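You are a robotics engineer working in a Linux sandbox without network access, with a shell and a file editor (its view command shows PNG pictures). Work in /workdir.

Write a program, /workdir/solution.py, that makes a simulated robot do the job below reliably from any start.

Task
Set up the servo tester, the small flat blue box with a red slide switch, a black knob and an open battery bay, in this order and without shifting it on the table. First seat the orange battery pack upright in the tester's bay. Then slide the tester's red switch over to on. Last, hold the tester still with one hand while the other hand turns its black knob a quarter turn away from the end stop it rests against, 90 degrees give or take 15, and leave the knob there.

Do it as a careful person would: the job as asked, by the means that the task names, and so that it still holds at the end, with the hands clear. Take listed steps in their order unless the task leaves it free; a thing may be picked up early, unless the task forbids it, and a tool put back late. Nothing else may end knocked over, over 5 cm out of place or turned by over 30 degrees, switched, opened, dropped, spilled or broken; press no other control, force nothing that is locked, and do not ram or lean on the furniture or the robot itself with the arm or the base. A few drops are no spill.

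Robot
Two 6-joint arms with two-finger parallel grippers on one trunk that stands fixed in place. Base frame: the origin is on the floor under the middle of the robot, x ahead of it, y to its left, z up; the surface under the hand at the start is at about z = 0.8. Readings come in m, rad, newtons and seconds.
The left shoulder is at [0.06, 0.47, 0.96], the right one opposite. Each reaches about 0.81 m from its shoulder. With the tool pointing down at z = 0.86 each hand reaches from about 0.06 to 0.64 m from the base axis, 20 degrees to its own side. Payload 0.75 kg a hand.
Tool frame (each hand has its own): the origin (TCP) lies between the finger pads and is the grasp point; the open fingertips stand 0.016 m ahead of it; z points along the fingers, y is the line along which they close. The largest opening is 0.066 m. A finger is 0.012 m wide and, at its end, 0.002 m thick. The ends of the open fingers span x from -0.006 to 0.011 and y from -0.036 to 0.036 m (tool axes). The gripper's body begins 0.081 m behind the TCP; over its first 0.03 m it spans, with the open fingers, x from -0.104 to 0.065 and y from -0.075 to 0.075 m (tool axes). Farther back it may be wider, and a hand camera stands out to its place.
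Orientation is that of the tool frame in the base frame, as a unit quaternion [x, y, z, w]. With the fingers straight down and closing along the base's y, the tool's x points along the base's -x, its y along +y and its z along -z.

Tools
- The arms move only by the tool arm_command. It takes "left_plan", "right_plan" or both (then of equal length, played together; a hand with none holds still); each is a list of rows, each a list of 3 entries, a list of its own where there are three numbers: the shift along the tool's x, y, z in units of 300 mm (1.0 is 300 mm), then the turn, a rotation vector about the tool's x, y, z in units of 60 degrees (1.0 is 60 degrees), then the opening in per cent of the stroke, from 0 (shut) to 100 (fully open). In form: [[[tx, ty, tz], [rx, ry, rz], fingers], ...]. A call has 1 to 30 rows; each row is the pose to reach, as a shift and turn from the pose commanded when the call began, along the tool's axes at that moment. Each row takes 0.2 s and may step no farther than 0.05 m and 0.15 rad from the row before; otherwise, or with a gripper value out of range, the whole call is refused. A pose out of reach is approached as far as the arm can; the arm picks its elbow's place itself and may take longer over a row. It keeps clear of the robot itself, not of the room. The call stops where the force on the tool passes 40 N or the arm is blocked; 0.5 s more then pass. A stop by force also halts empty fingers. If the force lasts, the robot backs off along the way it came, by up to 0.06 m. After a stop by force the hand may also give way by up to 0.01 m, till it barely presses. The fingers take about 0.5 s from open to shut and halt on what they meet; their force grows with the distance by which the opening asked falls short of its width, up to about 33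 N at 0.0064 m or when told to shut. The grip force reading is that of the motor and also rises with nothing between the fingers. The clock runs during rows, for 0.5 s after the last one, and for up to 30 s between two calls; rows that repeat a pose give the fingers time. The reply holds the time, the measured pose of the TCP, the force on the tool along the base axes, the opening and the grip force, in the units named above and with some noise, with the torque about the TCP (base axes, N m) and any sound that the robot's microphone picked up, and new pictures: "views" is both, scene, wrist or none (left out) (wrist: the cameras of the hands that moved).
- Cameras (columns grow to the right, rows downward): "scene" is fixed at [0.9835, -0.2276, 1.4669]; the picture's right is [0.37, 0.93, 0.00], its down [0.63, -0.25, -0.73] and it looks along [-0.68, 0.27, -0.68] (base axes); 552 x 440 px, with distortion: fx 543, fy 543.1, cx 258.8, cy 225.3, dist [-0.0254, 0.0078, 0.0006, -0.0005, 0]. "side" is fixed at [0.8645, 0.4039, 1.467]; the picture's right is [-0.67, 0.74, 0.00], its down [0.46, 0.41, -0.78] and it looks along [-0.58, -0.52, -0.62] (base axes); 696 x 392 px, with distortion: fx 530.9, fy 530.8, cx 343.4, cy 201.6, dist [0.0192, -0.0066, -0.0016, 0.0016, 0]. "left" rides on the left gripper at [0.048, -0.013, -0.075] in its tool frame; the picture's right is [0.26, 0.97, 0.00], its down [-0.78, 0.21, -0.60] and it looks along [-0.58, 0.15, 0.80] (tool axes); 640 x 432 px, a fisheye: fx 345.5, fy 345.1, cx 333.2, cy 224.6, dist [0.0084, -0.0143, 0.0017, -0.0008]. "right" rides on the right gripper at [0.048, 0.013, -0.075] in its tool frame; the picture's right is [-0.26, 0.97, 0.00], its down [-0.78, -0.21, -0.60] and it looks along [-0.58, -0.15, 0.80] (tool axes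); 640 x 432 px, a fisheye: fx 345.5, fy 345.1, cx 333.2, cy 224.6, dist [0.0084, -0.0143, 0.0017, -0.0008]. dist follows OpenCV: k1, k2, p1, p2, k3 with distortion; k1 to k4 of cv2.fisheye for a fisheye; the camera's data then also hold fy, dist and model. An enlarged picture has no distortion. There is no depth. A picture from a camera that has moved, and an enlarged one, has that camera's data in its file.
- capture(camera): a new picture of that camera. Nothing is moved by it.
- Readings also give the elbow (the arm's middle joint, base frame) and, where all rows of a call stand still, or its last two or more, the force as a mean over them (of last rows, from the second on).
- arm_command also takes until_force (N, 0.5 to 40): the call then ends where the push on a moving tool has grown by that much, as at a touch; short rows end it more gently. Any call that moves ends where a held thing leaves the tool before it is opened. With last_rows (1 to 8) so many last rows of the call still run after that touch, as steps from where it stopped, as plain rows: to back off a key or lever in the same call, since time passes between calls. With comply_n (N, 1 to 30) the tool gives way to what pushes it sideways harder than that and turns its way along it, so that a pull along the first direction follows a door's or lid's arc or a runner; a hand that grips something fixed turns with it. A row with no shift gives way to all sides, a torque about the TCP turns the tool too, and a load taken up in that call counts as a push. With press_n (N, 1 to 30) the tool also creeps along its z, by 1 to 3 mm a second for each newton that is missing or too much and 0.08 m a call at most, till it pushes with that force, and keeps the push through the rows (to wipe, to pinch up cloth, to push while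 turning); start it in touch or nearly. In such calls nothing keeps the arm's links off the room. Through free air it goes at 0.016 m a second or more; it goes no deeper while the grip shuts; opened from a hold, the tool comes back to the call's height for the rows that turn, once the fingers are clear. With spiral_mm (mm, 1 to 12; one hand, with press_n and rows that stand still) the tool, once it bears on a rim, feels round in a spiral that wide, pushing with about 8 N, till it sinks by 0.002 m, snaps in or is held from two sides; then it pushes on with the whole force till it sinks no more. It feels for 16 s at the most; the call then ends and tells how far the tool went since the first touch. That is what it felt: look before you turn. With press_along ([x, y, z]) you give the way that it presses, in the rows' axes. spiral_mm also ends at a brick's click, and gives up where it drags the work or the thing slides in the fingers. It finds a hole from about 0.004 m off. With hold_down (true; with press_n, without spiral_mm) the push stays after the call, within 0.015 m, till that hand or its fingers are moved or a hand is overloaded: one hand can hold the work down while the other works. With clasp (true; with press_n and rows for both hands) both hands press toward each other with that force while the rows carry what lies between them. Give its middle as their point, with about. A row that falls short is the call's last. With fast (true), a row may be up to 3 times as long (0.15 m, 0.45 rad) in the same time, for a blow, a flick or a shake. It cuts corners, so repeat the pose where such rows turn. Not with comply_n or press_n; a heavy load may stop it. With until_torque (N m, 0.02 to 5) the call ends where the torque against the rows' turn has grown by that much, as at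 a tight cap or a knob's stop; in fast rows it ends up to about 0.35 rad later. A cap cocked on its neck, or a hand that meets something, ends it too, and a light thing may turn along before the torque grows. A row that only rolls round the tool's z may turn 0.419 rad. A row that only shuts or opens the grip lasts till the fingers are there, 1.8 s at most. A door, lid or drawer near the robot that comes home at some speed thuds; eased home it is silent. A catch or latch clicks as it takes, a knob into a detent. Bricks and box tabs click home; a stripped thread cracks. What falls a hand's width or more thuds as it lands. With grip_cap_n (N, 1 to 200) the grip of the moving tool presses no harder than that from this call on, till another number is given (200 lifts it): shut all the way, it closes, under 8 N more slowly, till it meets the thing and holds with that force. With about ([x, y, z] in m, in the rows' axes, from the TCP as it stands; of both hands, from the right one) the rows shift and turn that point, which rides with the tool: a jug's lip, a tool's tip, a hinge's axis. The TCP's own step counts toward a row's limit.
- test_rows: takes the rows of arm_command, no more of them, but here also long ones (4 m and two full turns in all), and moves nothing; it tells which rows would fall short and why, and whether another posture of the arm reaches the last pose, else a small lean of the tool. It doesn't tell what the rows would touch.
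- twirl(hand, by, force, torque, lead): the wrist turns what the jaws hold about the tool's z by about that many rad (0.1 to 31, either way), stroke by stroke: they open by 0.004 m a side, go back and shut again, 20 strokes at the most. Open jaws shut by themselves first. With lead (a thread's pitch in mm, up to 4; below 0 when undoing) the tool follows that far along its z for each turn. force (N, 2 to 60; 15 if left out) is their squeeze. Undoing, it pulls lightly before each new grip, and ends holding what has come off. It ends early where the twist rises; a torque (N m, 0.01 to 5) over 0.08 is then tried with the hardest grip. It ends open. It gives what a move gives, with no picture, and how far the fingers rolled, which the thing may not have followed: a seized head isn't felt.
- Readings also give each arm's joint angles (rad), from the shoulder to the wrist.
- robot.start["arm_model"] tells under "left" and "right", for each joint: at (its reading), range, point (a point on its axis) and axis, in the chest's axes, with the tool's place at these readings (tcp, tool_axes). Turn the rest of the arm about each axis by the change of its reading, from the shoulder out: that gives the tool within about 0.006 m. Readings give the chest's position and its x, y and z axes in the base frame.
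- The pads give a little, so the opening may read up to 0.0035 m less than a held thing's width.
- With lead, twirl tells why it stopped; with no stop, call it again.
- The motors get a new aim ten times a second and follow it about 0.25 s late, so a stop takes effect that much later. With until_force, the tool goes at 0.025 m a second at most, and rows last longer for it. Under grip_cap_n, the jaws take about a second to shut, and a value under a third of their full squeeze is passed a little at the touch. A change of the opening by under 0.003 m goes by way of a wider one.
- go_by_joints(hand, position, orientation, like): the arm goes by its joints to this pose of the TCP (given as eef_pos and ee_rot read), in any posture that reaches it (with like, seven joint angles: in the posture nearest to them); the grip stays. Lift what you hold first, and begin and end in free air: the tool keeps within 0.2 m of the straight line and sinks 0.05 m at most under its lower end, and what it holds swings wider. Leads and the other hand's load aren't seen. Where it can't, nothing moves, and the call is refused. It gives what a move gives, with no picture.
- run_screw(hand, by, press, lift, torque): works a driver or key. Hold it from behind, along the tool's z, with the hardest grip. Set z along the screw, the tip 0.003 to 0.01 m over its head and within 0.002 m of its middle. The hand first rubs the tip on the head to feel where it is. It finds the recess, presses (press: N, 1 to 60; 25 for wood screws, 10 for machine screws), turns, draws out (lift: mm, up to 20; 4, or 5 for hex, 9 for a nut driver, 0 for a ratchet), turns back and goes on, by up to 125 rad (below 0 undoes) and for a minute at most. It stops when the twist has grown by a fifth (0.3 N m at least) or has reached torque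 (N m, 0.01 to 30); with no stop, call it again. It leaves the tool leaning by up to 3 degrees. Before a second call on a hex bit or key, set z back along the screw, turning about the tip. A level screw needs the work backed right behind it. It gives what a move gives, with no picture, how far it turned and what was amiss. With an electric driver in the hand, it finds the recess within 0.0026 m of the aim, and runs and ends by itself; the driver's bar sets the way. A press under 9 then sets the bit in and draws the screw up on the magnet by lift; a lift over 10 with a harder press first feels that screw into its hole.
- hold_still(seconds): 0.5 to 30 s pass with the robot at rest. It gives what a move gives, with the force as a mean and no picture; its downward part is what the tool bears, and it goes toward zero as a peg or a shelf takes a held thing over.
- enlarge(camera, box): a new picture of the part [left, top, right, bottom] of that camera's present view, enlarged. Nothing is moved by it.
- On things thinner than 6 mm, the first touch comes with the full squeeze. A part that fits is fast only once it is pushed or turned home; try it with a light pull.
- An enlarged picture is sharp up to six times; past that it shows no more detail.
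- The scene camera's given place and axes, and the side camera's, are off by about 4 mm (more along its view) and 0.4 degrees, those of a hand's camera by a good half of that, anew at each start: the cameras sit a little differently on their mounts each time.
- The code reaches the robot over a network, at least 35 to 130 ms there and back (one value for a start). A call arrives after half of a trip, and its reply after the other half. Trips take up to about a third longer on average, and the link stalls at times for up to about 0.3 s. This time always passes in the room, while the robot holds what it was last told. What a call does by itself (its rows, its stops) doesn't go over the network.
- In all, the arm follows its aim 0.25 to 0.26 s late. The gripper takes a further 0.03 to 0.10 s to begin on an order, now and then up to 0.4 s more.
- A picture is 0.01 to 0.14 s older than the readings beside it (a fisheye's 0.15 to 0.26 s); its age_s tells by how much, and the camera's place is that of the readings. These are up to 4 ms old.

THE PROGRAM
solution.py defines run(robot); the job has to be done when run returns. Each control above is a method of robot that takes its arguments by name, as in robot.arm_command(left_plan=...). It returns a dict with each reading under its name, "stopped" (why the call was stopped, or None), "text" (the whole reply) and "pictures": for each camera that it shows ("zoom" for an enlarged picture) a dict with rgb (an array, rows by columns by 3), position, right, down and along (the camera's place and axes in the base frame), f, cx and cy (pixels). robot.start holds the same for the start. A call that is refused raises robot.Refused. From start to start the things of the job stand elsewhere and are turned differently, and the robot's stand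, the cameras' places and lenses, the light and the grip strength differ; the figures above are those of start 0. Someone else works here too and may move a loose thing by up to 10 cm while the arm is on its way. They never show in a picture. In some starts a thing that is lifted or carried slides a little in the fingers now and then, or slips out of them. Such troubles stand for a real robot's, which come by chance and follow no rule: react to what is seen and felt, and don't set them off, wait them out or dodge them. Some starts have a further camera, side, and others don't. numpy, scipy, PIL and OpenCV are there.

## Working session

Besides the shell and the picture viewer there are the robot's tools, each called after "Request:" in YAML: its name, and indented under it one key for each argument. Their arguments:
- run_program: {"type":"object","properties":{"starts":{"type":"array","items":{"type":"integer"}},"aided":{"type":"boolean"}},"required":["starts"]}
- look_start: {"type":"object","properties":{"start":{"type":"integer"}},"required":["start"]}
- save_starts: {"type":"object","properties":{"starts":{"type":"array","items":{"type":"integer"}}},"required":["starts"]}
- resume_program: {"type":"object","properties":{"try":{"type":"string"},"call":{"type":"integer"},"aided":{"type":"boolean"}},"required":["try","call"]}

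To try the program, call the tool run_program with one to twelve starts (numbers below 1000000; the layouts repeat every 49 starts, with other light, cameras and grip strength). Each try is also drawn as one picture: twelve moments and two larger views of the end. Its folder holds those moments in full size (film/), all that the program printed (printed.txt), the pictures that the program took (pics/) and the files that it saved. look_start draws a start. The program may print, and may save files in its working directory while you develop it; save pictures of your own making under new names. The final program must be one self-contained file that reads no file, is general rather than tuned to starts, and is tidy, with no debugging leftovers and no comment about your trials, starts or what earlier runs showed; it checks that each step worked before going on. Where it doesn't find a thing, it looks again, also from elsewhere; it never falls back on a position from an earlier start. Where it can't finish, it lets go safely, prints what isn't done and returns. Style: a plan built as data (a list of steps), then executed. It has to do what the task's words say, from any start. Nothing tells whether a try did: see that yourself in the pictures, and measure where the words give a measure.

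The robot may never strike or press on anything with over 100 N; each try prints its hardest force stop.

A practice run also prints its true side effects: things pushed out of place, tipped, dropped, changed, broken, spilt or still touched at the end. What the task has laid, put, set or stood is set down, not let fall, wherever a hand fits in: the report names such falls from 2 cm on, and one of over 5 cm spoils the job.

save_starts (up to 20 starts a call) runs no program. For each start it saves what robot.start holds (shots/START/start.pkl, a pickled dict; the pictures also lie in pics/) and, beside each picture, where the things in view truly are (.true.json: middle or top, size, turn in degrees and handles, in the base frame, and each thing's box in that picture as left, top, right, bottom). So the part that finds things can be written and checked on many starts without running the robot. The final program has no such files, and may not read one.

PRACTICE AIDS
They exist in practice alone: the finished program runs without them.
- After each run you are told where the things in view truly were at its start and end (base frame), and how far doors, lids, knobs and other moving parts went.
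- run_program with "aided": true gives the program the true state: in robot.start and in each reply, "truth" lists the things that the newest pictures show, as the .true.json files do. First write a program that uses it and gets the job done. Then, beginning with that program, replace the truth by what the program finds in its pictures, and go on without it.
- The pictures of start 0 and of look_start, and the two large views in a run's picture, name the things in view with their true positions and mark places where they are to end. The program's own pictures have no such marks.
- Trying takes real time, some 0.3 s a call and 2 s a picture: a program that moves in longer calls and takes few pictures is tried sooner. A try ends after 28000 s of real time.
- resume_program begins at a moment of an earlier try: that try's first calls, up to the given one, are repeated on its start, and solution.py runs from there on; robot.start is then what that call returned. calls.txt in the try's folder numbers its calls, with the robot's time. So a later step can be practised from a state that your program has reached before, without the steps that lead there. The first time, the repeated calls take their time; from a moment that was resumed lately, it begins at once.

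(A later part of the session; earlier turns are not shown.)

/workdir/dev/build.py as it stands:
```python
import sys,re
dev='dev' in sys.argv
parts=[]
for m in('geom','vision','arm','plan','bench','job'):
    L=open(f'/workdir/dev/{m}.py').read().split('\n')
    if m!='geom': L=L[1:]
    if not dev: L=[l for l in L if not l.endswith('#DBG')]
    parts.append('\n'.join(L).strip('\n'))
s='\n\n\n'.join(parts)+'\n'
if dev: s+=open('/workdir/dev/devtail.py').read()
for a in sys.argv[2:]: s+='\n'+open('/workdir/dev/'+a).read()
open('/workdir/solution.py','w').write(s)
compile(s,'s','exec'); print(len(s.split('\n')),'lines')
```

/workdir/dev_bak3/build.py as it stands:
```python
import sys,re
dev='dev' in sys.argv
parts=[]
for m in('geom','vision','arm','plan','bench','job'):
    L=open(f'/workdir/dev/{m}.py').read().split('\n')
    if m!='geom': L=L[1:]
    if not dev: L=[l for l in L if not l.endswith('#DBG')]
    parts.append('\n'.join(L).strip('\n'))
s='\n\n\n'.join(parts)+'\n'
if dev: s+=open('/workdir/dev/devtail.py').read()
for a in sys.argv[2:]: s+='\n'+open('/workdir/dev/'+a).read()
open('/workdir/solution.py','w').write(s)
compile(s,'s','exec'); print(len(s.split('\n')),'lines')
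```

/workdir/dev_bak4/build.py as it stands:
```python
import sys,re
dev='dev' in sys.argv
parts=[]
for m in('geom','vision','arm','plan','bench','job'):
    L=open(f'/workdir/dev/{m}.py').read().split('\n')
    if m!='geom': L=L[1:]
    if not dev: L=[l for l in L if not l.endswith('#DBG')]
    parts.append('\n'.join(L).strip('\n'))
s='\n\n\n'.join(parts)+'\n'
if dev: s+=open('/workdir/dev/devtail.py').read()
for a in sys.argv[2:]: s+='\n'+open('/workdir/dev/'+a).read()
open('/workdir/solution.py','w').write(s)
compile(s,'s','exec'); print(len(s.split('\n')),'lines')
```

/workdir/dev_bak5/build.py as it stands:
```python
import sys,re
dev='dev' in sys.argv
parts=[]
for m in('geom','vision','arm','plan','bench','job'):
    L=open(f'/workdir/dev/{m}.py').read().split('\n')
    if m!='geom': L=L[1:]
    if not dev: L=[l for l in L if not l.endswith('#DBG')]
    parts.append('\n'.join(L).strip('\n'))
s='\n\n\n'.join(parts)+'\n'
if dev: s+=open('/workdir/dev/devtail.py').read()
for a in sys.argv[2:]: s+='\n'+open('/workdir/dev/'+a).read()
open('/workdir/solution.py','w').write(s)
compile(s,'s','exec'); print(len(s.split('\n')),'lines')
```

```bash
cd /workdir; cat dev/job.py
```

```text
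from bench import *
# ------------------------------------------------------------------ the job

QUARTER_TURN = rad(90)
HOLD_FORCE = 9


class Job:
    """The steps' actions and checks, and the way back to order after trouble."""

    def __init__(self, robot):
        readings, aims = dict(robot.start), {}
        self.arms = [Arm(robot, side, readings, aims) for side in ('left', 'right')]
        self.bench = Bench(robot, self.arms)
        self.troubles = Trouble, robot.Refused, np.linalg.LinAlgError
        self.down = []              # the arms that work among the things, in the order that they came
        self.held = None            # how a hand holds the battery pack
        self.pickup = None          # that arm's joint angles when it took hold
        self.attempts = 0           # at putting it somewhere with that hold
        self.lost = False

    def perform(self, step):
        """Works at a step until its check passes. After trouble the hands withdraw and all is looked over anew."""
        for _ in range(step.tries):
            if not self.lost and step.done(self):
                break
            note('==', 'recover' if self.lost else step.name)  #DBG
            try:
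                (Job.survey if self.lost else step.act)(self)
                self.lost = False
            except self.troubles as trouble:
                print(f'While trying to {step.name}: {trouble}.')
                self.lost = True
                for arm in self.down:
                    arm.shunned.append(arm.pose[:3, :3])
            truth(self)  #DBG
        return not self.lost and step.done(self)

    # ---- coming and going

    def calibrate(self, arm, pose):
        """Has the hand sight the tester from the vantage of a pose or, failing that and given room, from overhead."""
        bench = self.bench
        vantage = arm.vantage(pose, bench.tester)
        arm.travel(vantage)
        sights = bench.sight_tester(arm)
        if not sights and self.down == [arm]:
            for lookout in (arm.overhead(bench.tester[:3, 3]), vantage):
                arm.travel(lookout)
                sights += bench.sight_tester(arm)
        if not sights:
            raise Trouble(f'the {arm.side} hand does not see the tester where it should')

    def enter(self, arm, pose, opening):
        """Brings the hand to just above a pose at the tester, calibrating it on the way."""
        self.down.append(arm)
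        arm.grip = opening
        self.calibrate(arm, pose)
        arm.move(raised(pose, HOVER))
        self.bench.sight_tester(arm)

    def descend(self, arm, pose):
        arm.move(raised(pose, 9 * MM), 2 * MM)
        arm.move(pose, 1.2 * MM)
        if arm.miss(pose) > 4 * MM:
            raise Trouble(f'the {arm.side} hand does not get down to its place')

    def leave(self, arm):
        """Lifts a hand off what it works at, back to its vantage. Only the battery pack stays held."""
        carrying = self.holding() is arm
        arm.ease()
        if not carrying and arm.opening > arm.grip + 5 * MM:
            arm.set_grip(arm.opening + 14 * MM)
        pose = arm.pose
        lifted = raised(pose, 32 * MM if carrying else HOVER)
        arm.follow(line(pose, lifted) + line(lifted, arm.vantage(pose, self.bench.tester)))
        self.down.remove(arm)

    def withdraw(self):
        """Parks both hands, the last to come first."""
        for arm in sorted(self.arms, key=lambda arm: -self.down.index(arm) if arm in self.down else -2):
            if arm in self.down:
                self.leave(arm)
            arm.park()

    def holding(self):
        """The arm that still holds the battery pack, if any."""
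        if self.held and self.held.arm.opening < 12 * MM:
            self.held = None
        return self.held and self.held.arm

    def look_over(self):
        """Clears the hands and sees how things stand."""
        self.withdraw()
        self.bench.review()
        if not self.bench.seated and not self.holding():
            self.bench.find_pack()
            self.withdraw()

    def let_go(self):
        """Stands a held battery pack back where it came from, and clears the hands."""
        for act in (self.withdraw, lambda: self.holding() and self.put_back(), self.withdraw):
            try:
                act()
            except self.troubles as trouble:
                print(f'While letting go: {trouble}.')

    # ---- survey

    def survey(self):
        """Clears the hands and finds everything afresh, trusting nothing that was measured before."""
        self.withdraw()
        for arm in self.arms:
            arm.forget()
        self.bench.find_tester()
        self.look_over()

    def surveyed(self):
        return self.bench.pack is not None

    # ---- battery pack

    def carry_pack(self):
        """Takes the battery pack to the bay, or else to a spot where it can be grasped better.

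        A hold with which that has failed twice is given up for a new one."""
        bench = self.bench
        self.attempts += 1
        if self.holding() and self.attempts > 2:
            self.put_back()
            self.look_over()
        in_hand = self.holding()
        move, to_seat = plan_carry(self.arms, bench.tester, bench.pack, bench.free_spots, self.held)
        arm = move.arm
        arm.grip = 0 if in_hand else STROKE
        self.down.append(arm)
        if not in_hand and beside(bench.tester, CASE, bench.pack[:3, 3]) < 20 * MM:
            bench.gauge(arm)
        elif to_seat:
            self.calibrate(arm, raised(move.goal @ move.grasp, 0 if in_hand else -45 * MM))
        if not in_hand:
            self.pick(move)
        self.put(move.goal, to_seat)
        self.look_over()

    def pick(self, move):
        """Closes in on the battery pack, looking again at each stage, and grips it."""
        bench, arm = self.bench, move.arm
        planned = bench.missed = bench.pack
        arm.travel(arm.vantage(planned @ move.grasp, planned))
        bench.sight_pack(arm, 8 * MM, rad(10))
        for back in (0.4, 0, 0):
            distance, angle = gap(planned, bench.pack)
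            if distance > 30 * MM or angle > rad(15):
                raise Trouble('the battery pack is not where it was')
            grasp = bench.pack @ move.grasp
            if arm.miss(grasp) > 1.5 * MM:
                arm.move(blend(grasp, arm.vantage(grasp, bench.pack), back), 1.0 if back else 1.5 * MM)
                bench.sight_pack(arm, 3 * MM, rad(5))
        arm.set_grip(0)
        note('gripped', arm.opening, move.width, show(inv(bench.pack @ move.grasp) @ arm.pose))  #DBG
        if abs(arm.opening - move.width + 1.5 * MM) > 3.5 * MM:
            raise Trouble('the fingers did not close on the battery pack')
        self.held = move._replace(grasp=inv(bench.pack) @ arm.pose)
        self.pickup, self.attempts, bench.missed = arm.q, 1, None

    def check_grasp(self):
        """Measures anew how the battery pack sits in the hand."""
        arm = self.holding()
        if not arm:
            raise Trouble('the battery pack has slipped out of the fingers')
        self.bench.track_pack(arm, arm.pose @ inv(self.held.grasp))
        self.held = self.held._replace(grasp=inv(self.bench.pack) @ arm.pose)

    def put(self, goal, at_bay):
        """Lines the held battery pack up over its goal, lowers it until it rests and lets go."""
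        bench, arm = self.bench, self.held.arm
        depth = BAY_RIM - BAY_FLOOR if at_bay else 0
        arm.travel(arm.drawn_in(raised(goal, depth + 40 * MM) @ self.held.grasp), self.holding)
        self.check_grasp()
        above = raised(goal, depth + 7 * MM)
        arm.move(raised(above, 7 * MM) @ self.held.grasp)
        for _ in range(4):
            arm.move(above @ self.held.grasp, (1 if at_bay else 3) * MM)
            self.check_grasp()
            foot = carry(inv(above) @ bench.pack, -UP * PACK[1, 2])
            note('off', show(inv(above) @ bench.pack), np.round(foot * 1e3, 1))  #DBG
            if not at_bay or norm(foot[:2]) < 1.2 * MM and gap(above, bench.pack)[1] < rad(2.5):
                break
        for height in (depth - 8 * MM, 2 * MM) if at_bay else (2 * MM,):
            pose = raised(goal, height) @ self.held.grasp
            arm.follow(line(arm.pose, pose, 8 * MM), free=False)
            note('lowered', show(inv(pose) @ arm.pose), np.round((arm.pose - pose)[:3, 3] * 1e3, 1))  #DBG
            if (arm.pose - pose)[2, 3] > 5.5 * MM:
                raise Trouble('the battery pack does not go down')
        arm.press(5)
        note('pressed', show(inv(goal) @ arm.pose @ inv(self.held.grasp)))  #DBG
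        self.release(arm)
        bench.seated = at_bay

    def put_back(self):
        """Sets the battery pack down where it was taken from, going by the joints alone."""
        arm = self.held.arm
        self.down.append(arm)
        pose = arm.forward(self.pickup)
        arm.travel(arm.drawn_in(raised(pose, 45 * MM)), self.holding)
        if self.holding():
            arm.follow(line(arm.pose, pose, 8 * MM), free=False)
        self.release(arm)

    def release(self, arm):
        arm.ease()
        self.held = None
        self.leave(arm)

    def pack_seated(self):
        return self.bench.seated

    # ---- switch

    def slide_switch(self):
        """Pushes the switch's cap along with a fingertip, a few millimetres at a time, until it is at its end."""
        bench, before = self.bench, self.bench.slid
        arm, opening, pose = plan_slide(self.arms, bench.tester, before)
        self.enter(arm, pose, opening)
        self.descend(arm, pose)
        tester, way, ahead, clicked = bench.tester, bench.tester[:3, 0], 0.0, False
        for _ in range(14):
            least_rest = SWITCH_TRAVEL - max(bench.slid, before + ahead - PUSH_GAP)
            step = MM if clicked else np.clip(least_rest, 2 * MM, 4 * MM)
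            arm.follow(line(arm.pose, moved(pose, way * (ahead + step))), free=False)
            ahead = (arm.pose - pose)[:3, 3] @ way
            if clicked:
                bench.slid = SWITCH_TRAVEL
            elif 'click' in arm.heard:
                bench.slid, clicked = SWITCH_TRAVEL - MM, True
            bench.watch_switch(arm)
            note('   pushed', np.round((arm.pose - pose)[:3, 3] @ bench.tester[:3, :3] * 1e3, 1))  #DBG
            shoved = carry(bench.tester - tester, SWITCH.mean(0)) @ way > MM
            if shoved or bench.slid > SWITCH_TRAVEL - 0.6 * MM or ahead > SWITCH_TRAVEL - before + 4 * PUSH_GAP:
                break
        arm.move(moved(arm.pose, -way * PUSH_GAP))
        self.leave(arm)
        self.look_over()

    def switched_on(self):
        return self.bench.slid > SWITCH_TRAVEL - 1.2 * MM

    # ---- knob

    def rest_of_turn(self):
        """The angle that the knob has yet to turn, counterclockwise from above."""
        bench = self.bench
        return bench.end_stop + np.sign(DIAL_MIDDLE - bench.end_stop) * QUARTER_TURN - bench.pointer

    def turn_knob(self):
        """One hand holds the tester down while the other turns the knob, in as many strokes as it takes."""
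        bench = self.bench
        if bench.pointer is None:
            raise Trouble("the knob's pointer is not to be seen")
        for arm in self.arms:
            bench.gauge(arm)
            arm.park()
        arm, start, stroke, holder, hold = plan_turn(self.arms, bench.tester, self.rest_of_turn())
        planned = carry(bench.tester, KNOB_GRIP)
        self.enter(holder, hold, 0)
        self.descend(holder, hold)
        holder.press(HOLD_FORCE)
        note('holding', show(inv(bench.tester) @ holder.pose), show(inv(bench.tester) @ hold))  #DBG
        self.check_hold(holder, hold)
        self.enter(arm, start, KNOB_OPENING)
        for _ in range(int(QUARTER_TURN / abs(stroke)) + 3):
            angle = np.clip(self.rest_of_turn(), -abs(stroke), abs(stroke))
            axis = carry(bench.tester, KNOB_GRIP)
            first = moved(start, axis - planned)
            self.descend(arm, first if angle * stroke > 0 else moved(first, spin=-UP * angle, pivot=axis))
            self.check_hold(holder, hold)
            self.twist(arm, axis, angle)
            lifted = raised(arm.pose, HOVER)
            arm.follow(line(arm.pose, lifted) + line(lifted, raised(first, HOVER)))
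            bench.read_controls(bench.inspect() + bench.sight_tester(arm))
            note('turned', np.degrees(bench.end_stop - bench.pointer), 'holder', show(inv(hold) @ holder.pose))  #DBG
            truth(self)  #DBG
            if abs(self.rest_of_turn()) < rad(6):
                break
        self.look_over()

    def check_hold(self, holder, hold):
        """Makes sure that the holding hand bears on the tester."""
        holder.keep_pressing()
        if (holder.pose - hold)[2, 3] < -SHORT - 4 * MM:
            raise Trouble('the holding hand has missed the tester')

    def twist(self, arm, axis, angle):
        """Grips the knob, turns it by the angle and lets go."""
        arm.set_grip(0, 12)
        note('knob gripped', arm.opening, np.round((carry(arm.pose, PAD) - axis) * 1e3, 1), 'bend %.2f' % arm.q[2])  #DBG
        if not 17 * MM < arm.opening < 28 * MM:
            raise Trouble('the fingers did not close on the knob')
        gripped = arm.pose
        arc = swung(gripped, axis, angle, int(abs(angle) / rad(4)) + 2)[1:]
        if arm.q[2] < STRAIGHTISH:
            arc = [arm.stretched(pose, norm(arm.wrist(gripped)) + k * 0.15 * MM) for k, pose in enumerate(arc, 1)]
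        arm.follow(arc, free=False)
        self.bench.pointer += rotvec(arm.pose[:3, :3] @ gripped[:3, :3].T)[2]
        arm.set_grip(KNOB_OPENING)

    def knob_turned(self):
        return self.bench.pointer is not None and abs(self.rest_of_turn()) < rad(9)


Step = namedtuple('Step', 'name act done tries')

PLAN = [
    Step('find the tester and the battery pack', Job.survey, Job.surveyed, 3),
    Step('seat the battery pack in the bay', Job.carry_pack, Job.pack_seated, 16),
    Step('slide the switch to on', Job.slide_switch, Job.switched_on, 7),
    Step('turn the knob a quarter turn while holding the tester', Job.turn_knob, Job.knob_turned, 7),
]


def run(robot):
    job = Job(robot)
    if not all(job.perform(step) for step in PLAN):
        job.let_go()
    undone = [step.name for step in PLAN if not step.done(job)]
    print('Not done: ' + '; '.join(undone) + '.' if undone else 'All steps are done.')
```

```bash
cd /workdir; ls runs/039_start147077; cat runs/039_start147077/printed.txt; grep -n -i -B2 -A2 'stop' runs/039_start147077/calls.txt | cut -c1-220 | head -40; cat dev/arm.py
```

```text
calls.txt
film
film.png
pics
printed.txt
solution.py
All steps are done.
from vision import *
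# ------------------------------------------------------------------ one arm

STROKE = 66 * MM
PAD = np.array([3.5, 0, 10]) * MM           # middle of the finger pads, in the tool frame
TIP = np.array([3.5, 0, 16.3]) * MM         # middle and half size of the shut fingertips' end
TIP_HALF = np.array([4.8, 2.9, 0]) * MM
CAMERA, GAZE = np.array([48, 0, -75]) * MM, 0.24    # the hand camera's place, and the slope of its best line of sight
SAFE_HEIGHT = TABLE + 0.125                 # above this a hand, with or without the battery, clears everything
ELBOW_CRANK = np.arctan(0.2)                # the upper arm's line lies this far off the joints' zero
STRAIGHTISH = 0.645                         # from a straighter elbow, the friction of bending it reads as a great force
JOINT_STIFFNESS = np.array([136, 136, 136, 28, 40, 40])


class Trouble(Exception):
    """A step cannot go on as it was planned."""


def hand_shape(side, opening):
    """The gripper as spheres in the tool frame, from the fingertips back: rows of x, y, z and radius."""
    rows = []
    for z in (14.4, 9, 3, -5, -15, -28, -44, -64):
        back = 16.3 - z
        half = min(1.45 + 0.205 * back, 15)
        xs = np.linspace(max(-1.3 - 0.356 * back, -25) + half, 8.3 + 0.21 * back - half, 2 + (z > 5))
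        rows += [(x, sign * (opening / 2 / MM + half), z, 1.2 * half) for x in xs for sign in (-1, 1)]
    rows += [(x, y, -96, 16.5) for x in (-14, 14) for y in np.linspace(-64, 64, 7)]
    rows += [(0, 0, z, 32) for z in (-130, -165, -200)]
    rows += [(-50, 0, -128, 20), (-90, 0, -120, 31), (54, 14.5 if side == 'right' else -14.5, -83, 15)]
    return np.array(rows) * MM


def placed(poses, shape):
    return shape[:, :3] @ np.swapaxes(poses[..., :3, :3], -1, -2) + poses[..., None, :3, 3]


def lowest(poses, shape):
    return (placed(poses, shape)[..., 2] - shape[:, 3]).min(-1)


def raised(poses, height):
    return frame(UP * height) @ poses


def clearance(poses, shape, obstacles):
    """Least distance of the shape, at each pose, from the obstacles: pairs of a pose and a box."""
    result = np.full(poses.shape[:-2], np.inf)
    for pose, box in obstacles:
        beyond = np.abs(placed(inv(pose) @ poses, shape) - box.mean(0)) - (box[1] - box[0]) / 2
        distance = np.sqrt((np.maximum(beyond, 0) ** 2) @ np.ones(3))
        result = np.minimum(result, (distance - shape[:, 3]).min(-1))
    return result


def line(start, goal, step=25 * MM):
    """Poses along a straight move, closer together toward its ends."""
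    distance, angle = gap(start, goal)
    count = int(1.5 * max(distance / step, angle / 0.11) + min(distance / (5 * MM), 2)) + 2
    return [blend(start, goal, s) for s in (1 - np.cos(np.linspace(0, np.pi, count + 1)[1:])) / 2]


class Linkage:
    """Kinematics in six angles: waist, shoulder, elbow bend, forearm roll, wrist pitch, wrist roll.

    The bias holds an offset for each angle, a shift of the whole arm and a turn of the tool."""

    def __init__(self, start, side):
        model = start['arm_model'][side]
        points = np.array(model['point'])
        self.side = side
        self.shoulder = points[1] + np.round(start['chest position'], 3)
        self.upper, self.fore = norm(points[3] - points[1]), norm(points[5] - points[3])
        self.hand = norm(model['tcp'] - points[5])
        self.bias = np.zeros(12)
        self.shunned = []           # the tool's axes at moments of trouble; later plans keep away from them

    def wrist(self, poses):
        return poses[..., :3, 3] - self.hand * self.flange(poses)[..., 2] - self.shoulder - self.bias[6:9]

    def flange(self, poses):
        return poses[..., :3, :3] @ turn(-self.bias[9:])

    def joints(self, poses):
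        w = self.wrist(poses)
        d, out = norm(w, axis=-1), unit(w * [1, 1, 0])
        bend = np.arccos(np.clip((d * d - self.upper ** 2 - self.fore ** 2) / (2 * self.upper * self.fore), -1, 1))
        lift = np.arccos(w[..., 2] / d) - np.arcsin(np.clip(self.fore * np.sin(bend) / d, -1, 1))
        c, s = np.cos(lift + bend)[..., None], np.sin(lift + bend)[..., None]
        M = np.stack([c * out - s * UP, np.cross(UP, out), s * out + c * UP], -2) @ self.flange(poses)
        return np.stack([np.arctan2(w[..., 1], w[..., 0]), lift, bend, np.arctan2(M[..., 1, 2], M[..., 0, 2]),
                         np.arccos(np.clip(M[..., 2, 2], -1, 1)), np.arctan2(M[..., 2, 1], -M[..., 2, 0])],
                        -1) - self.bias[:6]

    def forward(self, q):
        q = q + self.bias[:6]
        upper = turn(UP * q[0]) @ turn([0, q[1], 0])
        fore = upper @ turn([0, q[2], 0])
        R = fore @ Rotation.from_euler('ZYZ', q[3:]).as_matrix()
        reach = self.upper * upper[:, 2] + self.fore * fore[:, 2] + self.hand * R[:, 2]
        return frame(self.shoulder + self.bias[6:9] + reach, R @ turn(self.bias[9:]))

    def jacobian(self, q):
        T = self.forward(q)
        nudged = [self.forward(q + step) for step in np.eye(6) * 1e-5]
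        return np.array([np.r_[U[:3, 3] - T[:3, 3], rotvec(U[:3, :3] @ T[:3, :3].T)] for U in nudged]).T / 1e-5

    def outward(self, point):
        return heading(point - self.shoulder)

    def strain(self, poses):
        """How awkward each pose is for the arm; infinite near a joint's end or a straight joint."""
        _, lift, bend, roll, pitch, spin = np.moveaxis(self.joints(poses), -1, 0)
        tilt = np.arccos(np.clip(-poses[..., 2, 2], -1, 1))
        fine = (lift < 1.36) & (bend > 0.4) & (bend < 2.6) & (np.abs(roll) < 1.7)
        fine &= (pitch > 0.3) & (pitch < 2.05) & (np.abs(spin) < 2.85)
        cost = (tilt ** 2 + 8 * np.maximum(0.9 - bend, 0) ** 2 + 120 * np.maximum(0.62 - bend, 0) ** 2
                + 40 * np.maximum(lift - 1.25, 0) ** 2 + 6 * np.maximum(0.6 - pitch, 0) ** 2 + 0.03 * spin ** 2)
        return np.where(fine, cost, np.inf)

    def drawn_in(self, pose):
        """The pose, drawn toward the shoulder as far as it takes to keep the elbow well bent."""
        w = self.wrist(pose)
        excess = norm(w[:2]) - np.sqrt((0.93 * (self.upper + self.fore)) ** 2 - w[2] ** 2)
        return moved(pose, -max(excess, 0) * unit(w * [1, 1, 0]))

    def stretched(self, pose, reach):
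        """The pose, leant about the finger pads just enough to keep the wrist so far from the shoulder."""
        pad = carry(pose, PAD)
        for _ in range(3):
            w = self.wrist(pose)
            lever = np.cross(self.shoulder + w - pad, unit(w))
            pose = moved(pose, spin=lever * max(reach - norm(w), 0) / (lever @ lever), pivot=pad)
        return pose

    def vantage(self, pose, subject):
        """Where the hand, drawn back from the pose, has the subject in the clear part of its camera's picture."""
        pose = moved(pose, UP * 30 * MM - pose[:3, 2] * [120, 120, 60] * MM)
        x, y, z = carry(inv(pose), subject[:3, 3]) - CAMERA
        aside = pose[:3, :3] @ [x + GAZE * z, y / 2, 0] * [1, 1, 0]
        return self.drawn_in(moved(pose, unit(aside) * min(norm(aside), 50 * MM)))

    def aloft(self, pose):
        lack = SAFE_HEIGHT - lowest(pose, hand_shape(self.side, STROKE))
        return self.drawn_in(raised(pose, lack)) if lack > 0 else pose

    def route(self, start, goal):
        """Poses that lead up from the start, across by the joints and down to the goal."""
        first, last = self.aloft(start), self.aloft(goal)
        a, b = self.joints(first), self.joints(last)
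        distance, angle = gap(first, last)
        count = int(1.25 * max(distance / 0.04, angle / 0.12, np.abs(b - a).max() / 0.14)) + 2
        s = np.linspace(0, 1, count + 1)[1:]
        across = [self.aloft(self.forward(a + k * (b - a))) for k in s - 0.1 * np.sin(2 * np.pi * s)]
        return line(start, first) * (first is not start) + across + line(last, goal) * (last is not goal)

    def overhead(self, place):
        """A pose from which the hand's camera looks down on a place, tilted as far as it takes for a distant one."""
        for tilt in range(10, 50, 5):
            pose = self.drawn_in(frame([*place[:2], 1.02], lean(self.outward(place), rad(tilt))))
            x, _, z = carry(inv(pose), place) - CAMERA
            if x + GAZE * z > 0:
                break
        return pose

    @property
    def home(self):
        return self.overhead(np.array([0.33, 0.76 * self.shoulder[1], TABLE]))

    def spheres(self, poses, opening):
        """Hand and forearm at each pose, as rows of x, y, z and radius in the base frame."""
        shape, q = hand_shape(self.side, opening), self.joints(poses)
        wrist = self.shoulder + self.wrist(poses)
        slope = (q[..., 1] + q[..., 2])[..., None]
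        back = -np.sin(slope) * unit(self.wrist(poses) * [1, 1, 0]) - np.cos(slope) * UP
        forearm = wrist[..., None, :] + back[..., None, :] * np.array([[0.05], [0.1], [0.15]])
        centres = np.concatenate([placed(poses, shape), forearm], -2)
        radii = np.broadcast_to(np.r_[shape[:, 3], [35 * MM] * 3], centres.shape[:-1])
        return np.concatenate([centres, radii[..., None]], -1)


class Friction:
    """How far each joint rests from its command: a sag, less a drag in the direction of its last move."""

    def __init__(self, linkage):
        self.linkage = linkage
        self.terms = np.array([[0, 27, 6, 0, 1, 0], [2, 20, 7, 2.5, 3, 2.5]]).T * 1e-3
        self.bounds = self.terms + np.multiply.outer([-1, 1], self.terms * [0, 0.6] + [0.014, 0.001])
        self.doubt = np.array([np.diag([sag, drag]) ** 2 for sag, drag in
                               zip([1, 3, 3, 2, 2, 2], [1, 3, 2, 1.5, 1.5, 1.5])]) * 1e-6

    def weights(self, q, way):
        load = np.ones(6)
        load[1] = norm((self.linkage.forward(q)[:3, 3] - self.linkage.shoulder)[:2]) / 0.5
        return np.c_[load, -way * load]

    def lag(self, q, way=np.zeros(6)):
        return (self.terms * self.weights(q, way)).sum(1)

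    def learn(self, q, way, miss, travel):
        """Kalman update from a free move's miss; the sag is the less certain, the more the posture changed."""
        self.doubt[:, 0, 0] += (np.array([1, 2, 3, 6, 5, 6]) * 1e-3 * min(0.15 + 2 * travel, 1)) ** 2
        h = self.weights(q, way) * np.abs(way)[:, None]
        pull = np.einsum('jab,jb->ja', self.doubt, h)
        gain = pull / ((pull * h).sum(1) + 2.5e-3 ** 2)[:, None]
        self.terms = np.clip(self.terms + gain * np.clip(miss, -0.015, 0.015)[:, None], *self.bounds)
        self.doubt -= gain[:, :, None] * pull[:, None]


class Arm(Linkage):
    """Moves one arm precisely: it learns the joints' friction from the readings and their bias from its camera.

    Both arms share the latest readings, and the aims: the joint angles last commanded, which any stop voids."""

    def __init__(self, robot, side, readings, aims):
        super().__init__(robot.start, side)
        self.robot, self.readings, self.aims = robot, readings, aims
        self.plain = Linkage(robot.start, side)
        self.forget()
        self.friction = Friction(self.plain)
        self.grip, self.heard, self.pressing = STROKE, '', []
        picture = robot.start['pictures'][side]
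        view = View(picture, camera_pose(picture), spread(3 * MM, rad(0.15)))
        fit([view], [Body([('finger', finger_outline(self.opening), None)], self.read)], 10 * MM)
        self.mount = inv(self.read) @ view.pose

    @property
    def read(self):
        return frame(self.readings[self.side + '_eef_pos'],
                     Rotation.from_quat(self.readings[self.side + '_ee_rot']).as_matrix())

    @property
    def q(self):
        """The joints' readings, refined by the finer reading of the tool's place."""
        mirror = 1 if self.side == 'right' else -1
        q = np.delete(self.readings[self.side + '_joint angles'], 2) * [mirror, 1, 1, mirror, 1, mirror]
        q[1:3] += ELBOW_CRANK, -ELBOW_CRANK
        return q + np.linalg.pinv(self.plain.jacobian(q)[:3]) @ (self.read - self.plain.forward(q))[:3, 3]

    @property
    def pose(self):
        return self.forward(self.q)

    @property
    def slack(self):
        """The command under which the arm stays where it is and presses on nothing."""
        return self.q - self.friction.lag(self.q)

    @property
    def opening(self):
        return self.readings[self.side + '_opening']

    def forget(self):
        self.bias = np.zeros(12)
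        self.doubt = np.diag(np.repeat([0.012, 0.03, 9 * MM, 0.004], [2, 4, 3, 3]) ** 2)

    def bias_effect(self):
        return np.c_[self.jacobian(self.q), block_diag(np.eye(3), self.pose[:3, :3])]

    def snap(self):
        self.doubt[6:, 6:] += spread(0.5 * MM, 0.003)
        return self.robot.capture(camera=self.side)['pictures'][self.side]

    def view(self, picture, blinds):
        """The hand camera's picture, placed as well as the arm's bias is known."""
        effect = self.bias_effect()
        return View(picture, self.pose @ self.mount, effect @ self.doubt @ effect.T, self.pose[:3, 3], blinds)

    def learn(self, view):
        """Kalman update of the bias from a fitted view of this hand's camera."""
        gain = self.doubt @ self.bias_effect().T @ inv(view.prior_doubt)
        self.bias += gain @ view.drift()
        self.doubt += gain @ (view.doubt - view.prior_doubt) @ gain.T
        self.bias[6:9] += (view.pose @ inv(self.mount) - self.pose)[:3, 3]

    @property
    def settled(self):
        return self.side in self.aims

    def commanded(self):
        """The joint angles last commanded. Where they are not known, a move to where the arm stands settles them."""
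        if not self.settled:
            aim = self.slack
            pose = self.plain.forward(aim)
            self.readings.update(self.robot.go_by_joints(
                hand=self.side, position=pose[:3, 3].tolist(), like=list(self.readings[self.side + '_joint angles']),
                orientation=Rotation.from_matrix(pose[:3, :3]).as_quat().tolist()))
            self.aims[self.side] = aim
        return self.aims[self.side]

    def send(self, aims, **options):
        """Commands the joint angles one after the other; tells whether all went through without a stop."""
        rows, at = [], self.commanded()
        for aim in aims:
            distance, angle = gap(self.plain.forward(at), self.plain.forward(aim))
            count = int(max(distance / 0.046, angle / 0.138, np.abs(aim - at).max() / 0.2)) + 1
            rows += [at + (aim - at) * (k + 1) / count for k in range(count)]
            at = aim
        for batch in np.array_split(rows, (len(rows) + 29) // 30):
            steps = [inv(self.plain.forward(self.commanded())) @ self.plain.forward(aim) for aim in batch]
            plan = [[(D[:3, 3] / 0.3).tolist(), (rotvec(D[:3, :3]) / rad(60)).tolist(), 100 * self.grip / STROKE]
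                    for D in steps]
            reply = self.robot.arm_command(**{self.side + '_plan': plan}, **options)
            self.readings.update(reply)
            if reply['stopped'] or 'reach' in reply['text']: note('   !!', self.side, reply['stopped'], [l for l in reply['text'].split('\n') if 'reach' in l])  #DBG
            self.aims[self.side], self.heard = batch[-1], str(reply.get('heard'))
            if reply['stopped']:
                self.aims.clear()
                return False
        return True

    def follow(self, poses, free=True):
        """Runs through the poses with each joint led by its friction, then eases the lead so that nothing creeps.

        What a move through free air misses by teaches the friction."""
        lag, start = self.friction.lag, self.q
        aims, at, way = [], start, np.zeros(6)
        for q in self.joints(np.array(poses)):
            before, way = way, np.where(np.abs(q - at) > 4e-4, np.sign(q - at), way)
            if np.abs(lag(at, way) - lag(at, before)).max() > 5e-3:
                aims.append(at - lag(at, way))
            aims.append(q - lag(q, way))
            at = q
        done = self.send(aims + aims[-1:] * 2 + [at - lag(at)])
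        if done and free:
            self.friction.learn(at, way, self.q - at, norm(at - start))
        note('   %5.1f %s n%2d way %s miss %s mm %s terms %s' % (self.readings['clock'], self.side[0], len(aims), ''.join('-0+'[int(w) + 1] for w in way), np.round((self.q - at) * 1e3).astype(int), np.round((self.pose - poses[-1])[:3, 3] * 1e3, 1), np.round(self.friction.terms * 1e3).astype(int).tolist()))  #DBG
        return done

    def move(self, goal, within=1.0, tries=4):
        """Goes straight to the goal and corrects until the fingertips are within so many metres of it."""
        for _ in range(tries):
            if self.follow(line(self.pose, goal)) and self.miss(goal) < within:
                break

    def miss(self, goal):
        """The fingertips' distance from the goal, of which height counts half."""
        return norm((carry(self.pose, TIP) - carry(goal, TIP)) * [1, 1, 0.5])

    def travel(self, goal, go_on=lambda: True):
        """Goes to the goal over the top of everything, as long as the function says to go on."""
        for _ in range(8):
            if self.follow(self.route(self.pose, goal)) and self.miss(goal) < 15 * MM or not go_on():
                return
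            self.aims.pop(self.side, None)
        raise Trouble(f'the {self.side} hand does not get where it should')

    def reach(self, goal):
        """Travels to the goal unless the hand is near it already."""
        if self.miss(goal) > 30 * MM or gap(self.pose, goal)[1] > rad(15):
            self.travel(goal)

    def park(self):
        self.reach(self.home)

    def set_grip(self, opening, force=200):
        self.grip = min(opening, STROKE)
        self.send([self.commanded()] * 2, grip_cap_n=force)

    def lead(self, force):
        """How far each joint's command must run ahead for the hand to press down with the force."""
        return self.jacobian(self.q)[2] * -force / JOINT_STIFFNESS

    def press(self, force):
        """Leans down on what is just under the hand, and stays so."""
        start = self.q - self.friction.lag(self.q, np.eye(6)[1])
        self.pressing = [start + self.lead(force) * s for s in (0, 0.2, 0.4, 0.6, 0.8, 1, 1)]
        self.send(self.pressing)
        note('   press', self.side, 'lead', np.round(self.lead(force) * 1e3), 'e', np.round((self.q - self.commanded()) * 1e3), self.readings[self.side + '_ft_force'])  #DBG

    def keep_pressing(self):
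        """Takes up the last press again if a stop of either arm has taken it off."""
        if not self.settled:
            self.send(self.pressing[2:])

    def ease(self):
        """Takes off whatever the arm presses with."""
        self.send([self.slack])
```

```bash
cd /workdir/dev; python3 build.py; cd ..; cmp solution.py final_v1.py && echo same; grep -c DBG solution.py; grep -n -E "open\(|pickle|truth|note\(" solution.py | head; head -40 solution.py
```

```text
1708 lines
same
0
"""Sets up the servo tester: seats the battery pack, slides the switch on and turns the knob a quarter turn.

The job is the list PLAN at the end of the file. Each step has an action, and a check that goes by fresh pictures.
The things are found by fitting their shapes to the edges in the pictures. The same fits calibrate each arm from its
hand's camera, and the grasps and touches are chosen anew from where the things stand.
"""
import itertools
from collections import namedtuple

import cv2
import numpy as np
from scipy.linalg import block_diag
from scipy.spatial.distance import cdist
from scipy.spatial.transform import Rotation

MM = 0.001
TABLE = 0.8
UP = np.array([0.0, 0.0, 1.0])
rad, inv, norm = np.radians, np.linalg.inv, np.linalg.norm


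# ------------------------------------------------------------------ geometry

def frame(p=(0, 0, 0), R=None):
    T = np.eye(4)
    T[:3, 3] = p
    if R is not None:
        T[:3, :3] = R
    return T


def turn(v):
    return Rotation.from_rotvec(v).as_matrix()


def rotvec(R):
    return Rotation.from_matrix(R).as_rotvec()


def carry(T, points):
```

Request:
run_program:
  starts: [41,42,43,44,45,46,47,48]
  aided: false

```text
start 41: the program ran to its end; ended at 278 s after 185 calls; force stops 0; side effects: none; picture: runs/041_start41/film.png
truly, at the start (base frame, m): battery pack middle [0.439, 0.075, 0.836], turned 165.0 degrees; servo tester bay top [0.584, -0.126, 0.823], turned 173.0 degrees; servo tester switch middle [0.597, -0.081, 0.826], slid to 0.0 (shut 0.0, open 0.012); servo tester middle [0.549, -0.099, 0.823], turned 173.0 degrees; servo tester knob middle [0.517, -0.077, 0.827], turned to -70.0 degrees (shut -70.0, open 70.0)
truly, at the end (base frame, m): battery pack middle [0.582, -0.125, 0.859], turned 172.0 degrees; servo tester bay top [0.583, -0.126, 0.823], turned 173.0 degrees; servo tester switch middle [0.584, -0.079, 0.825], slid to 0.012 (shut 0.0, open 0.012); servo tester middle [0.548, -0.099, 0.823], turned 173.0 degrees; servo tester knob middle [0.516, -0.077, 0.827], turned to 20.1 degrees (shut -70.0, open 70.0); extension lead plug middle [0.545, -0.117, 0.826], turned 173.0 degrees; banana plug middle [0.694, -0.221, 0.803], turned 107.0 degrees
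truly, parts that move: servo tester switch slides from 0 (shut) to 12 (open) mm: 0 at the start, 0 to 12 on the way, 12 at the end; servo tester knob turns from -70 (shut) to 70 (open) degrees: -70 at the start, -70 to 20.1 on the way, 20.1 at the end; servo tester bay contact slides from 0 (shut) to 2 (open) mm: -0 at the start, -0 to -0 on the way, -0 at the end; throttle knob turns from -60 (shut) to 60 (open) degrees: -60 at the start, -60 to -60 on the way, -60 at the end; thrust stand arming switch slides from 0 (shut) to 12 (open) mm: 0 at the start, 0 to 0 on the way, 0 at the end
All steps are done.

start 42: the program ran to its end; ended at 210 s after 146 calls; force stops 0; side effects: none; picture: runs/041_start42/film.png
truly, at the start (base frame, m): battery pack middle [0.515, 0.208, 0.836], turned 24.0 degrees; servo tester bay top [0.57, 0.106, 0.822], turned -121.0 degrees; servo tester switch middle [0.535, 0.137, 0.825], slid to 0.0 (shut 0.0, open 0.012); servo tester middle [0.531, 0.085, 0.822], turned -121.0 degrees; servo tester knob middle [0.498, 0.065, 0.826], turned to -70.0 degrees (shut -70.0, open 70.0)
truly, at the end (base frame, m): battery pack middle [0.567, 0.108, 0.858], turned 59.0 degrees; servo tester bay top [0.568, 0.107, 0.822], turned -121.0 degrees; servo tester switch middle [0.527, 0.127, 0.825], slid to 0.012 (shut 0.0, open 0.012); servo tester middle [0.53, 0.086, 0.822], turned -121.0 degrees; servo tester knob middle [0.497, 0.066, 0.826], turned to 21.4 degrees (shut -70.0, open 70.0); extension lead plug middle [0.545, 0.076, 0.825], turned -121.0 degrees; hex driver middle [0.653, -0.58, 0.804], turned 164.0 degrees
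truly, parts that move: servo tester switch slides from 0 (shut) to 12 (open) mm: 0 at the start, 0 to 12 on the way, 12 at the end; servo tester knob turns from -70 (shut) to 70 (open) degrees: -70 at the start, -70 to 21.5 on the way, 21.4 at the end; servo tester bay contact slides from 0 (shut) to 2 (open) mm: -0 at the start, -0 to 2.1 on the way, 2 at the end; throttle knob turns from -60 (shut) to 60 (open) degrees: -60 at the start, -60 to -60 on the way, -60 at the end; thrust stand arming switch slides from 0 (shut) to 12 (open) mm: 0 at the start, 0 to 0 on the way, 0 at the end
All steps are done.

start 43: the program ran to its end; ended at 292 s after 173 calls; force stops 0; side effects: none; picture: runs/041_start43/film.png
truly, at the start (base frame, m): battery pack middle [0.448, 0.252, 0.836], turned -6.0 degrees; servo tester bay top [0.512, -0.133, 0.822], turned -98.0 degrees; servo tester switch middle [0.468, -0.118, 0.825], slid to 0.0 (shut 0.0, open 0.012); servo tester middle [0.485, -0.167, 0.822], turned -98.0 degrees; servo tester knob middle [0.462, -0.198, 0.826], turned to -70.0 degrees (shut -70.0, open 70.0); servo extension lead middle [0.678, -0.049, 0.805]; banana plug middle [0.694, -0.121, 0.803], turned 107.0 degrees
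truly, at the end (base frame, m): battery pack middle [0.513, -0.132, 0.858], turned 82.0 degrees; servo tester bay top [0.512, -0.132, 0.822], turned -98.0 degrees; servo tester switch middle [0.466, -0.13, 0.825], slid to 0.012 (shut 0.0, open 0.012); servo tester middle [0.485, -0.167, 0.822], turned -98.0 degrees; servo tester knob middle [0.463, -0.198, 0.826], turned to 20.2 degrees (shut -70.0, open 70.0)
truly, parts that move: servo tester switch slides from 0 (shut) to 12 (open) mm: 0 at the start, 0 to 12 on the way, 12 at the end; servo tester knob turns from -70 (shut) to 70 (open) degrees: -70 at the start, -70 to 20.2 on the way, 20.2 at the end; servo tester bay contact slides from 0 (shut) to 2 (open) mm: -0 at the start, -0 to 2.1 on the way, 2 at the end; thrust stand arming switch slides from 0 (shut) to 12 (open) mm: 0 at the start, 0 to 0 on the way, 0 at the end; throttle knob turns from -60 (shut) to 60 (open) degrees: -60 at the start, -60 to -60 on the way, -60 at the end; port aileron turns from -18 (shut) to 18 (open) degrees: 0 at the start, 0 to 0 on the way, 0 at the end; second folding propeller half turns from 0 (shut) to 85 (open) degrees: -0 at the start, -0 to -0 on the way, -0 at the end
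While trying to seat the battery pack in the bay: the battery pack has slipped out of the fingers.
All steps are done.

start 44: the program ran to its end; ended at 199 s after 119 calls; force stops 0; side effects: none; picture: runs/041_start44/film.png
truly, at the start (base frame, m): battery pack middle [0.349, 0.116, 0.836], turned -21.0 degrees; servo tester bay top [0.435, 0.071, 0.822], turned 36.0 degrees; servo tester switch middle [0.456, 0.029, 0.825], slid to 0.0 (shut 0.0, open 0.012); servo tester middle [0.479, 0.076, 0.822], turned 36.0 degrees; servo tester knob middle [0.517, 0.081, 0.826], turned to -70.0 degrees (shut -70.0, open 70.0); extension lead plug middle [0.468, 0.09, 0.825], turned 36.0 degrees; servo extension lead middle [0.66, 0.101, 0.807]
truly, at the end (base frame, m): battery pack middle [0.437, 0.071, 0.858], turned -144.0 degrees; servo tester bay top [0.436, 0.07, 0.822], turned 36.0 degrees; servo tester switch middle [0.466, 0.036, 0.825], slid to 0.012 (shut 0.0, open 0.012); servo tester middle [0.479, 0.075, 0.822], turned 36.0 degrees; servo tester knob middle [0.517, 0.081, 0.826], turned to 19.7 degrees (shut -70.0, open 70.0); extension lead plug middle [0.469, 0.09, 0.825], turned 36.0 degrees; hex driver middle [0.653, -0.58, 0.804], turned 164.0 degrees
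truly, parts that move: servo tester switch slides from 0 (shut) to 12 (open) mm: 0 at the start, 0 to 12 on the way, 12 at the end; servo tester knob turns from -70 (shut) to 70 (open) degrees: -70 at the start, -70 to 19.7 on the way, 19.7 at the end; servo tester bay contact slides from 0 (shut) to 2 (open) mm: -0 at the start, -0 to -0 on the way, -0 at the end; throttle knob turns from -60 (shut) to 60 (open) degrees: -60 at the start, -60 to -60 on the way, -60 at the end; thrust stand arming switch slides from 0 (shut) to 12 (open) mm: 0 at the start, 0 to 0 on the way, 0 at the end
All steps are done.

start 45: the program ran to its end; ended at 284 s after 200 calls; force stops 0; side effects: none; picture: runs/041_start45/film.png
truly, at the start (base frame, m): battery pack middle [0.398, 0.211, 0.836], turned 155.0 degrees; servo tester bay top [0.496, -0.072, 0.822], turned 161.0 degrees; servo tester switch middle [0.518, -0.031, 0.825], slid to 0.0 (shut 0.0, open 0.012); servo tester middle [0.467, -0.039, 0.822], turned 161.0 degrees; servo tester knob middle [0.441, -0.011, 0.826], turned to -70.0 degrees (shut -70.0, open 70.0); extension lead plug middle [0.461, -0.056, 0.825], turned 161.0 degrees; servo extension lead middle [0.68, -0.042, 0.829]
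truly, at the end (base frame, m): battery pack middle [0.495, -0.072, 0.858], turned 162.0 degrees; servo tester bay top [0.495, -0.073, 0.822], turned 161.0 degrees; servo tester switch middle [0.506, -0.028, 0.825], slid to 0.012 (shut 0.0, open 0.012); servo tester middle [0.466, -0.04, 0.822], turned 161.0 degrees; servo tester knob middle [0.439, -0.013, 0.826], turned to 19.0 degrees (shut -70.0, open 70.0); extension lead plug middle [0.46, -0.057, 0.825], turned 162.0 degrees
truly, parts that move: servo tester switch slides from 0 (shut) to 12 (open) mm: 0 at the start, 0 to 12 on the way, 12 at the end; servo tester knob turns from -70 (shut) to 70 (open) degrees: -70 at the start, -70 to 19 on the way, 19 at the end; servo tester bay contact slides from 0 (shut) to 2 (open) mm: -0 at the start, -0 to 2.1 on the way, 2 at the end; thrust stand arming switch slides from 0 (shut) to 12 (open) mm: 0 at the start, 0 to 0 on the way, 0 at the end; throttle knob turns from -60 (shut) to 60 (open) degrees: -60 at the start, -60 to -60 on the way, -60 at the end
All steps are done.

start 46: the program ran to its end; ended at 226 s after 116 calls; force stops 0; side effects: none; picture: runs/041_start46/film.png
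truly, at the start (base frame, m): battery pack middle [0.28, 0.087, 0.836], turned -50.0 degrees; servo tester bay top [0.561, 0.012, 0.822], turned -83.0 degrees; servo tester switch middle [0.515, 0.015, 0.825], slid to 0.0 (shut 0.0, open 0.012); servo tester middle [0.544, -0.028, 0.822], turned -83.0 degrees; servo tester knob middle [0.53, -0.064, 0.826], turned to -70.0 degrees (shut -70.0, open 70.0)
truly, at the end (base frame, m): battery pack middle [0.562, 0.012, 0.858], turned 97.0 degrees; servo tester bay top [0.561, 0.012, 0.822], turned -83.0 degrees; servo tester switch middle [0.516, 0.003, 0.825], slid to 0.012 (shut 0.0, open 0.012); servo tester middle [0.544, -0.028, 0.822], turned -83.0 degrees; servo tester knob middle [0.53, -0.064, 0.826], turned to 19.7 degrees (shut -70.0, open 70.0)
truly, parts that move: servo tester switch slides from 0 (shut) to 12 (open) mm: 0 at the start, 0 to 12 on the way, 12 at the end; servo tester knob turns from -70 (shut) to 70 (open) degrees: -70 at the start, -70 to 19.8 on the way, 19.7 at the end; servo tester bay contact slides from 0 (shut) to 2 (open) mm: -0 at the start, -0 to 2.1 on the way, 2 at the end; throttle knob turns from -60 (shut) to 60 (open) degrees: -60 at the start, -60 to -60 on the way, -60 at the end; thrust stand arming switch slides from 0 (shut) to 12 (open) mm: 0 at the start, 0 to 0 on the way, 0 at the end
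All steps are done.

start 47: the program ran to its end; ended at 205 s after 123 calls; force stops 0; side effects: none; picture: runs/041_start47/film.png
truly, at the start (base frame, m): battery pack middle [0.421, -0.065, 0.836], turned -83.0 degrees; servo tester bay top [0.535, -0.17, 0.822], turned -95.0 degrees; servo tester switch middle [0.49, -0.158, 0.825], slid to 0.0 (shut 0.0, open 0.012); servo tester middle [0.51, -0.206, 0.822], turned -95.0 degrees; servo tester knob middle [0.489, -0.238, 0.826], turned to -70.0 degrees (shut -70.0, open 70.0); extension lead plug middle [0.528, -0.208, 0.825], turned -95.0 degrees
truly, at the end (base frame, m): battery pack middle [0.537, -0.169, 0.858], turned -94.0 degrees; servo tester bay top [0.535, -0.169, 0.822], turned -94.0 degrees; servo tester switch middle [0.489, -0.17, 0.825], slid to 0.012 (shut 0.0, open 0.012); servo tester middle [0.511, -0.206, 0.822], turned -94.0 degrees; servo tester knob middle [0.49, -0.238, 0.826], turned to 22.8 degrees (shut -70.0, open 70.0); extension lead plug middle [0.529, -0.207, 0.825], turned -94.0 degrees
truly, parts that move: servo tester switch slides from 0 (shut) to 12 (open) mm: 0 at the start, 0 to 12 on the way, 12 at the end; servo tester knob turns from -70 (shut) to 70 (open) degrees: -70 at the start, -70 to 22.8 on the way, 22.8 at the end; servo tester bay contact slides from 0 (shut) to 2 (open) mm: -0 at the start, -0 to 2.1 on the way, 2 at the end; throttle knob turns from -60 (shut) to 60 (open) degrees: -60 at the start, -60 to -60 on the way, -60 at the end; second folding propeller half turns from 0 (shut) to 85 (open) degrees: -0 at the start, -0 to -0 on the way, -0 at the end; thrust stand arming switch slides from 0 (shut) to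 12 (open) mm: 0 at the start, 0 to 0 on the way, 0 at the end
All steps are done.

start 48: the program ran to its end; ended at 187 s after 126 calls; force stops 0; side effects: none; picture: runs/041_start48/film.png
truly, at the start (base frame, m): battery pack middle [0.376, 0.012, 0.836], turned 47.0 degrees; servo tester bay top [0.579, -0.202, 0.822], turned 87.0 degrees; servo tester switch middle [0.624, -0.212, 0.825], slid to 0.0 (shut 0.0, open 0.012); servo tester middle [0.603, -0.165, 0.822], turned 87.0 degrees; servo tester knob middle [0.623, -0.132, 0.826], turned to -70.0 degrees (shut -70.0, open 70.0)
truly, at the end (base frame, m): battery pack middle [0.58, -0.202, 0.858], turned 89.0 degrees; servo tester bay top [0.579, -0.202, 0.822], turned 87.0 degrees; servo tester switch middle [0.625, -0.2, 0.825], slid to 0.012 (shut 0.0, open 0.012); servo tester middle [0.603, -0.165, 0.822], turned 87.0 degrees; servo tester knob middle [0.623, -0.132, 0.826], turned to -70.0 degrees (shut -70.0, open 70.0); extension lead plug middle [0.585, -0.164, 0.825], turned 87.0 degrees
truly, parts that move: servo tester switch slides from 0 (shut) to 12 (open) mm: 0 at the start, 0 to 12 on the way, 12 at the end; servo tester knob turns from -70 (shut) to 70 (open) degrees: -70 at the start, -70 to -70 on the way, -70 at the end; servo tester bay contact slides from 0 (shut) to 2 (open) mm: -0 at the start, -0 to 2.1 on the way, 2 at the end; second folding propeller half turns from 0 (shut) to 85 (open) degrees: -0 at the start, -0 to -0 on the way, -0 at the end; throttle knob turns from -60 (shut) to 60 (open) degrees: -60 at the start, -60 to -60 on the way, -60 at the end; thrust stand arming switch slides from 0 (shut) to 12 (open) mm: 0 at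 the start, 0 to 0 on the way, 0 at the end; port aileron turns from -18 (shut) to 18 (open) degrees: 0 at the start, 0 to 0 on the way, 0 at the end
While trying to turn the knob a quarter turn while holding the tester: the two hands cannot both reach the tester.
While trying to turn the knob a quarter turn while holding the tester: the two hands cannot both reach the tester.
While trying to turn the knob a quarter turn while holding the tester: the two hands cannot both reach the tester.
While trying to turn the knob a quarter turn while holding the tester: the two hands cannot both reach the tester.
Not done: turn the knob a quarter turn while holding the tester.
```

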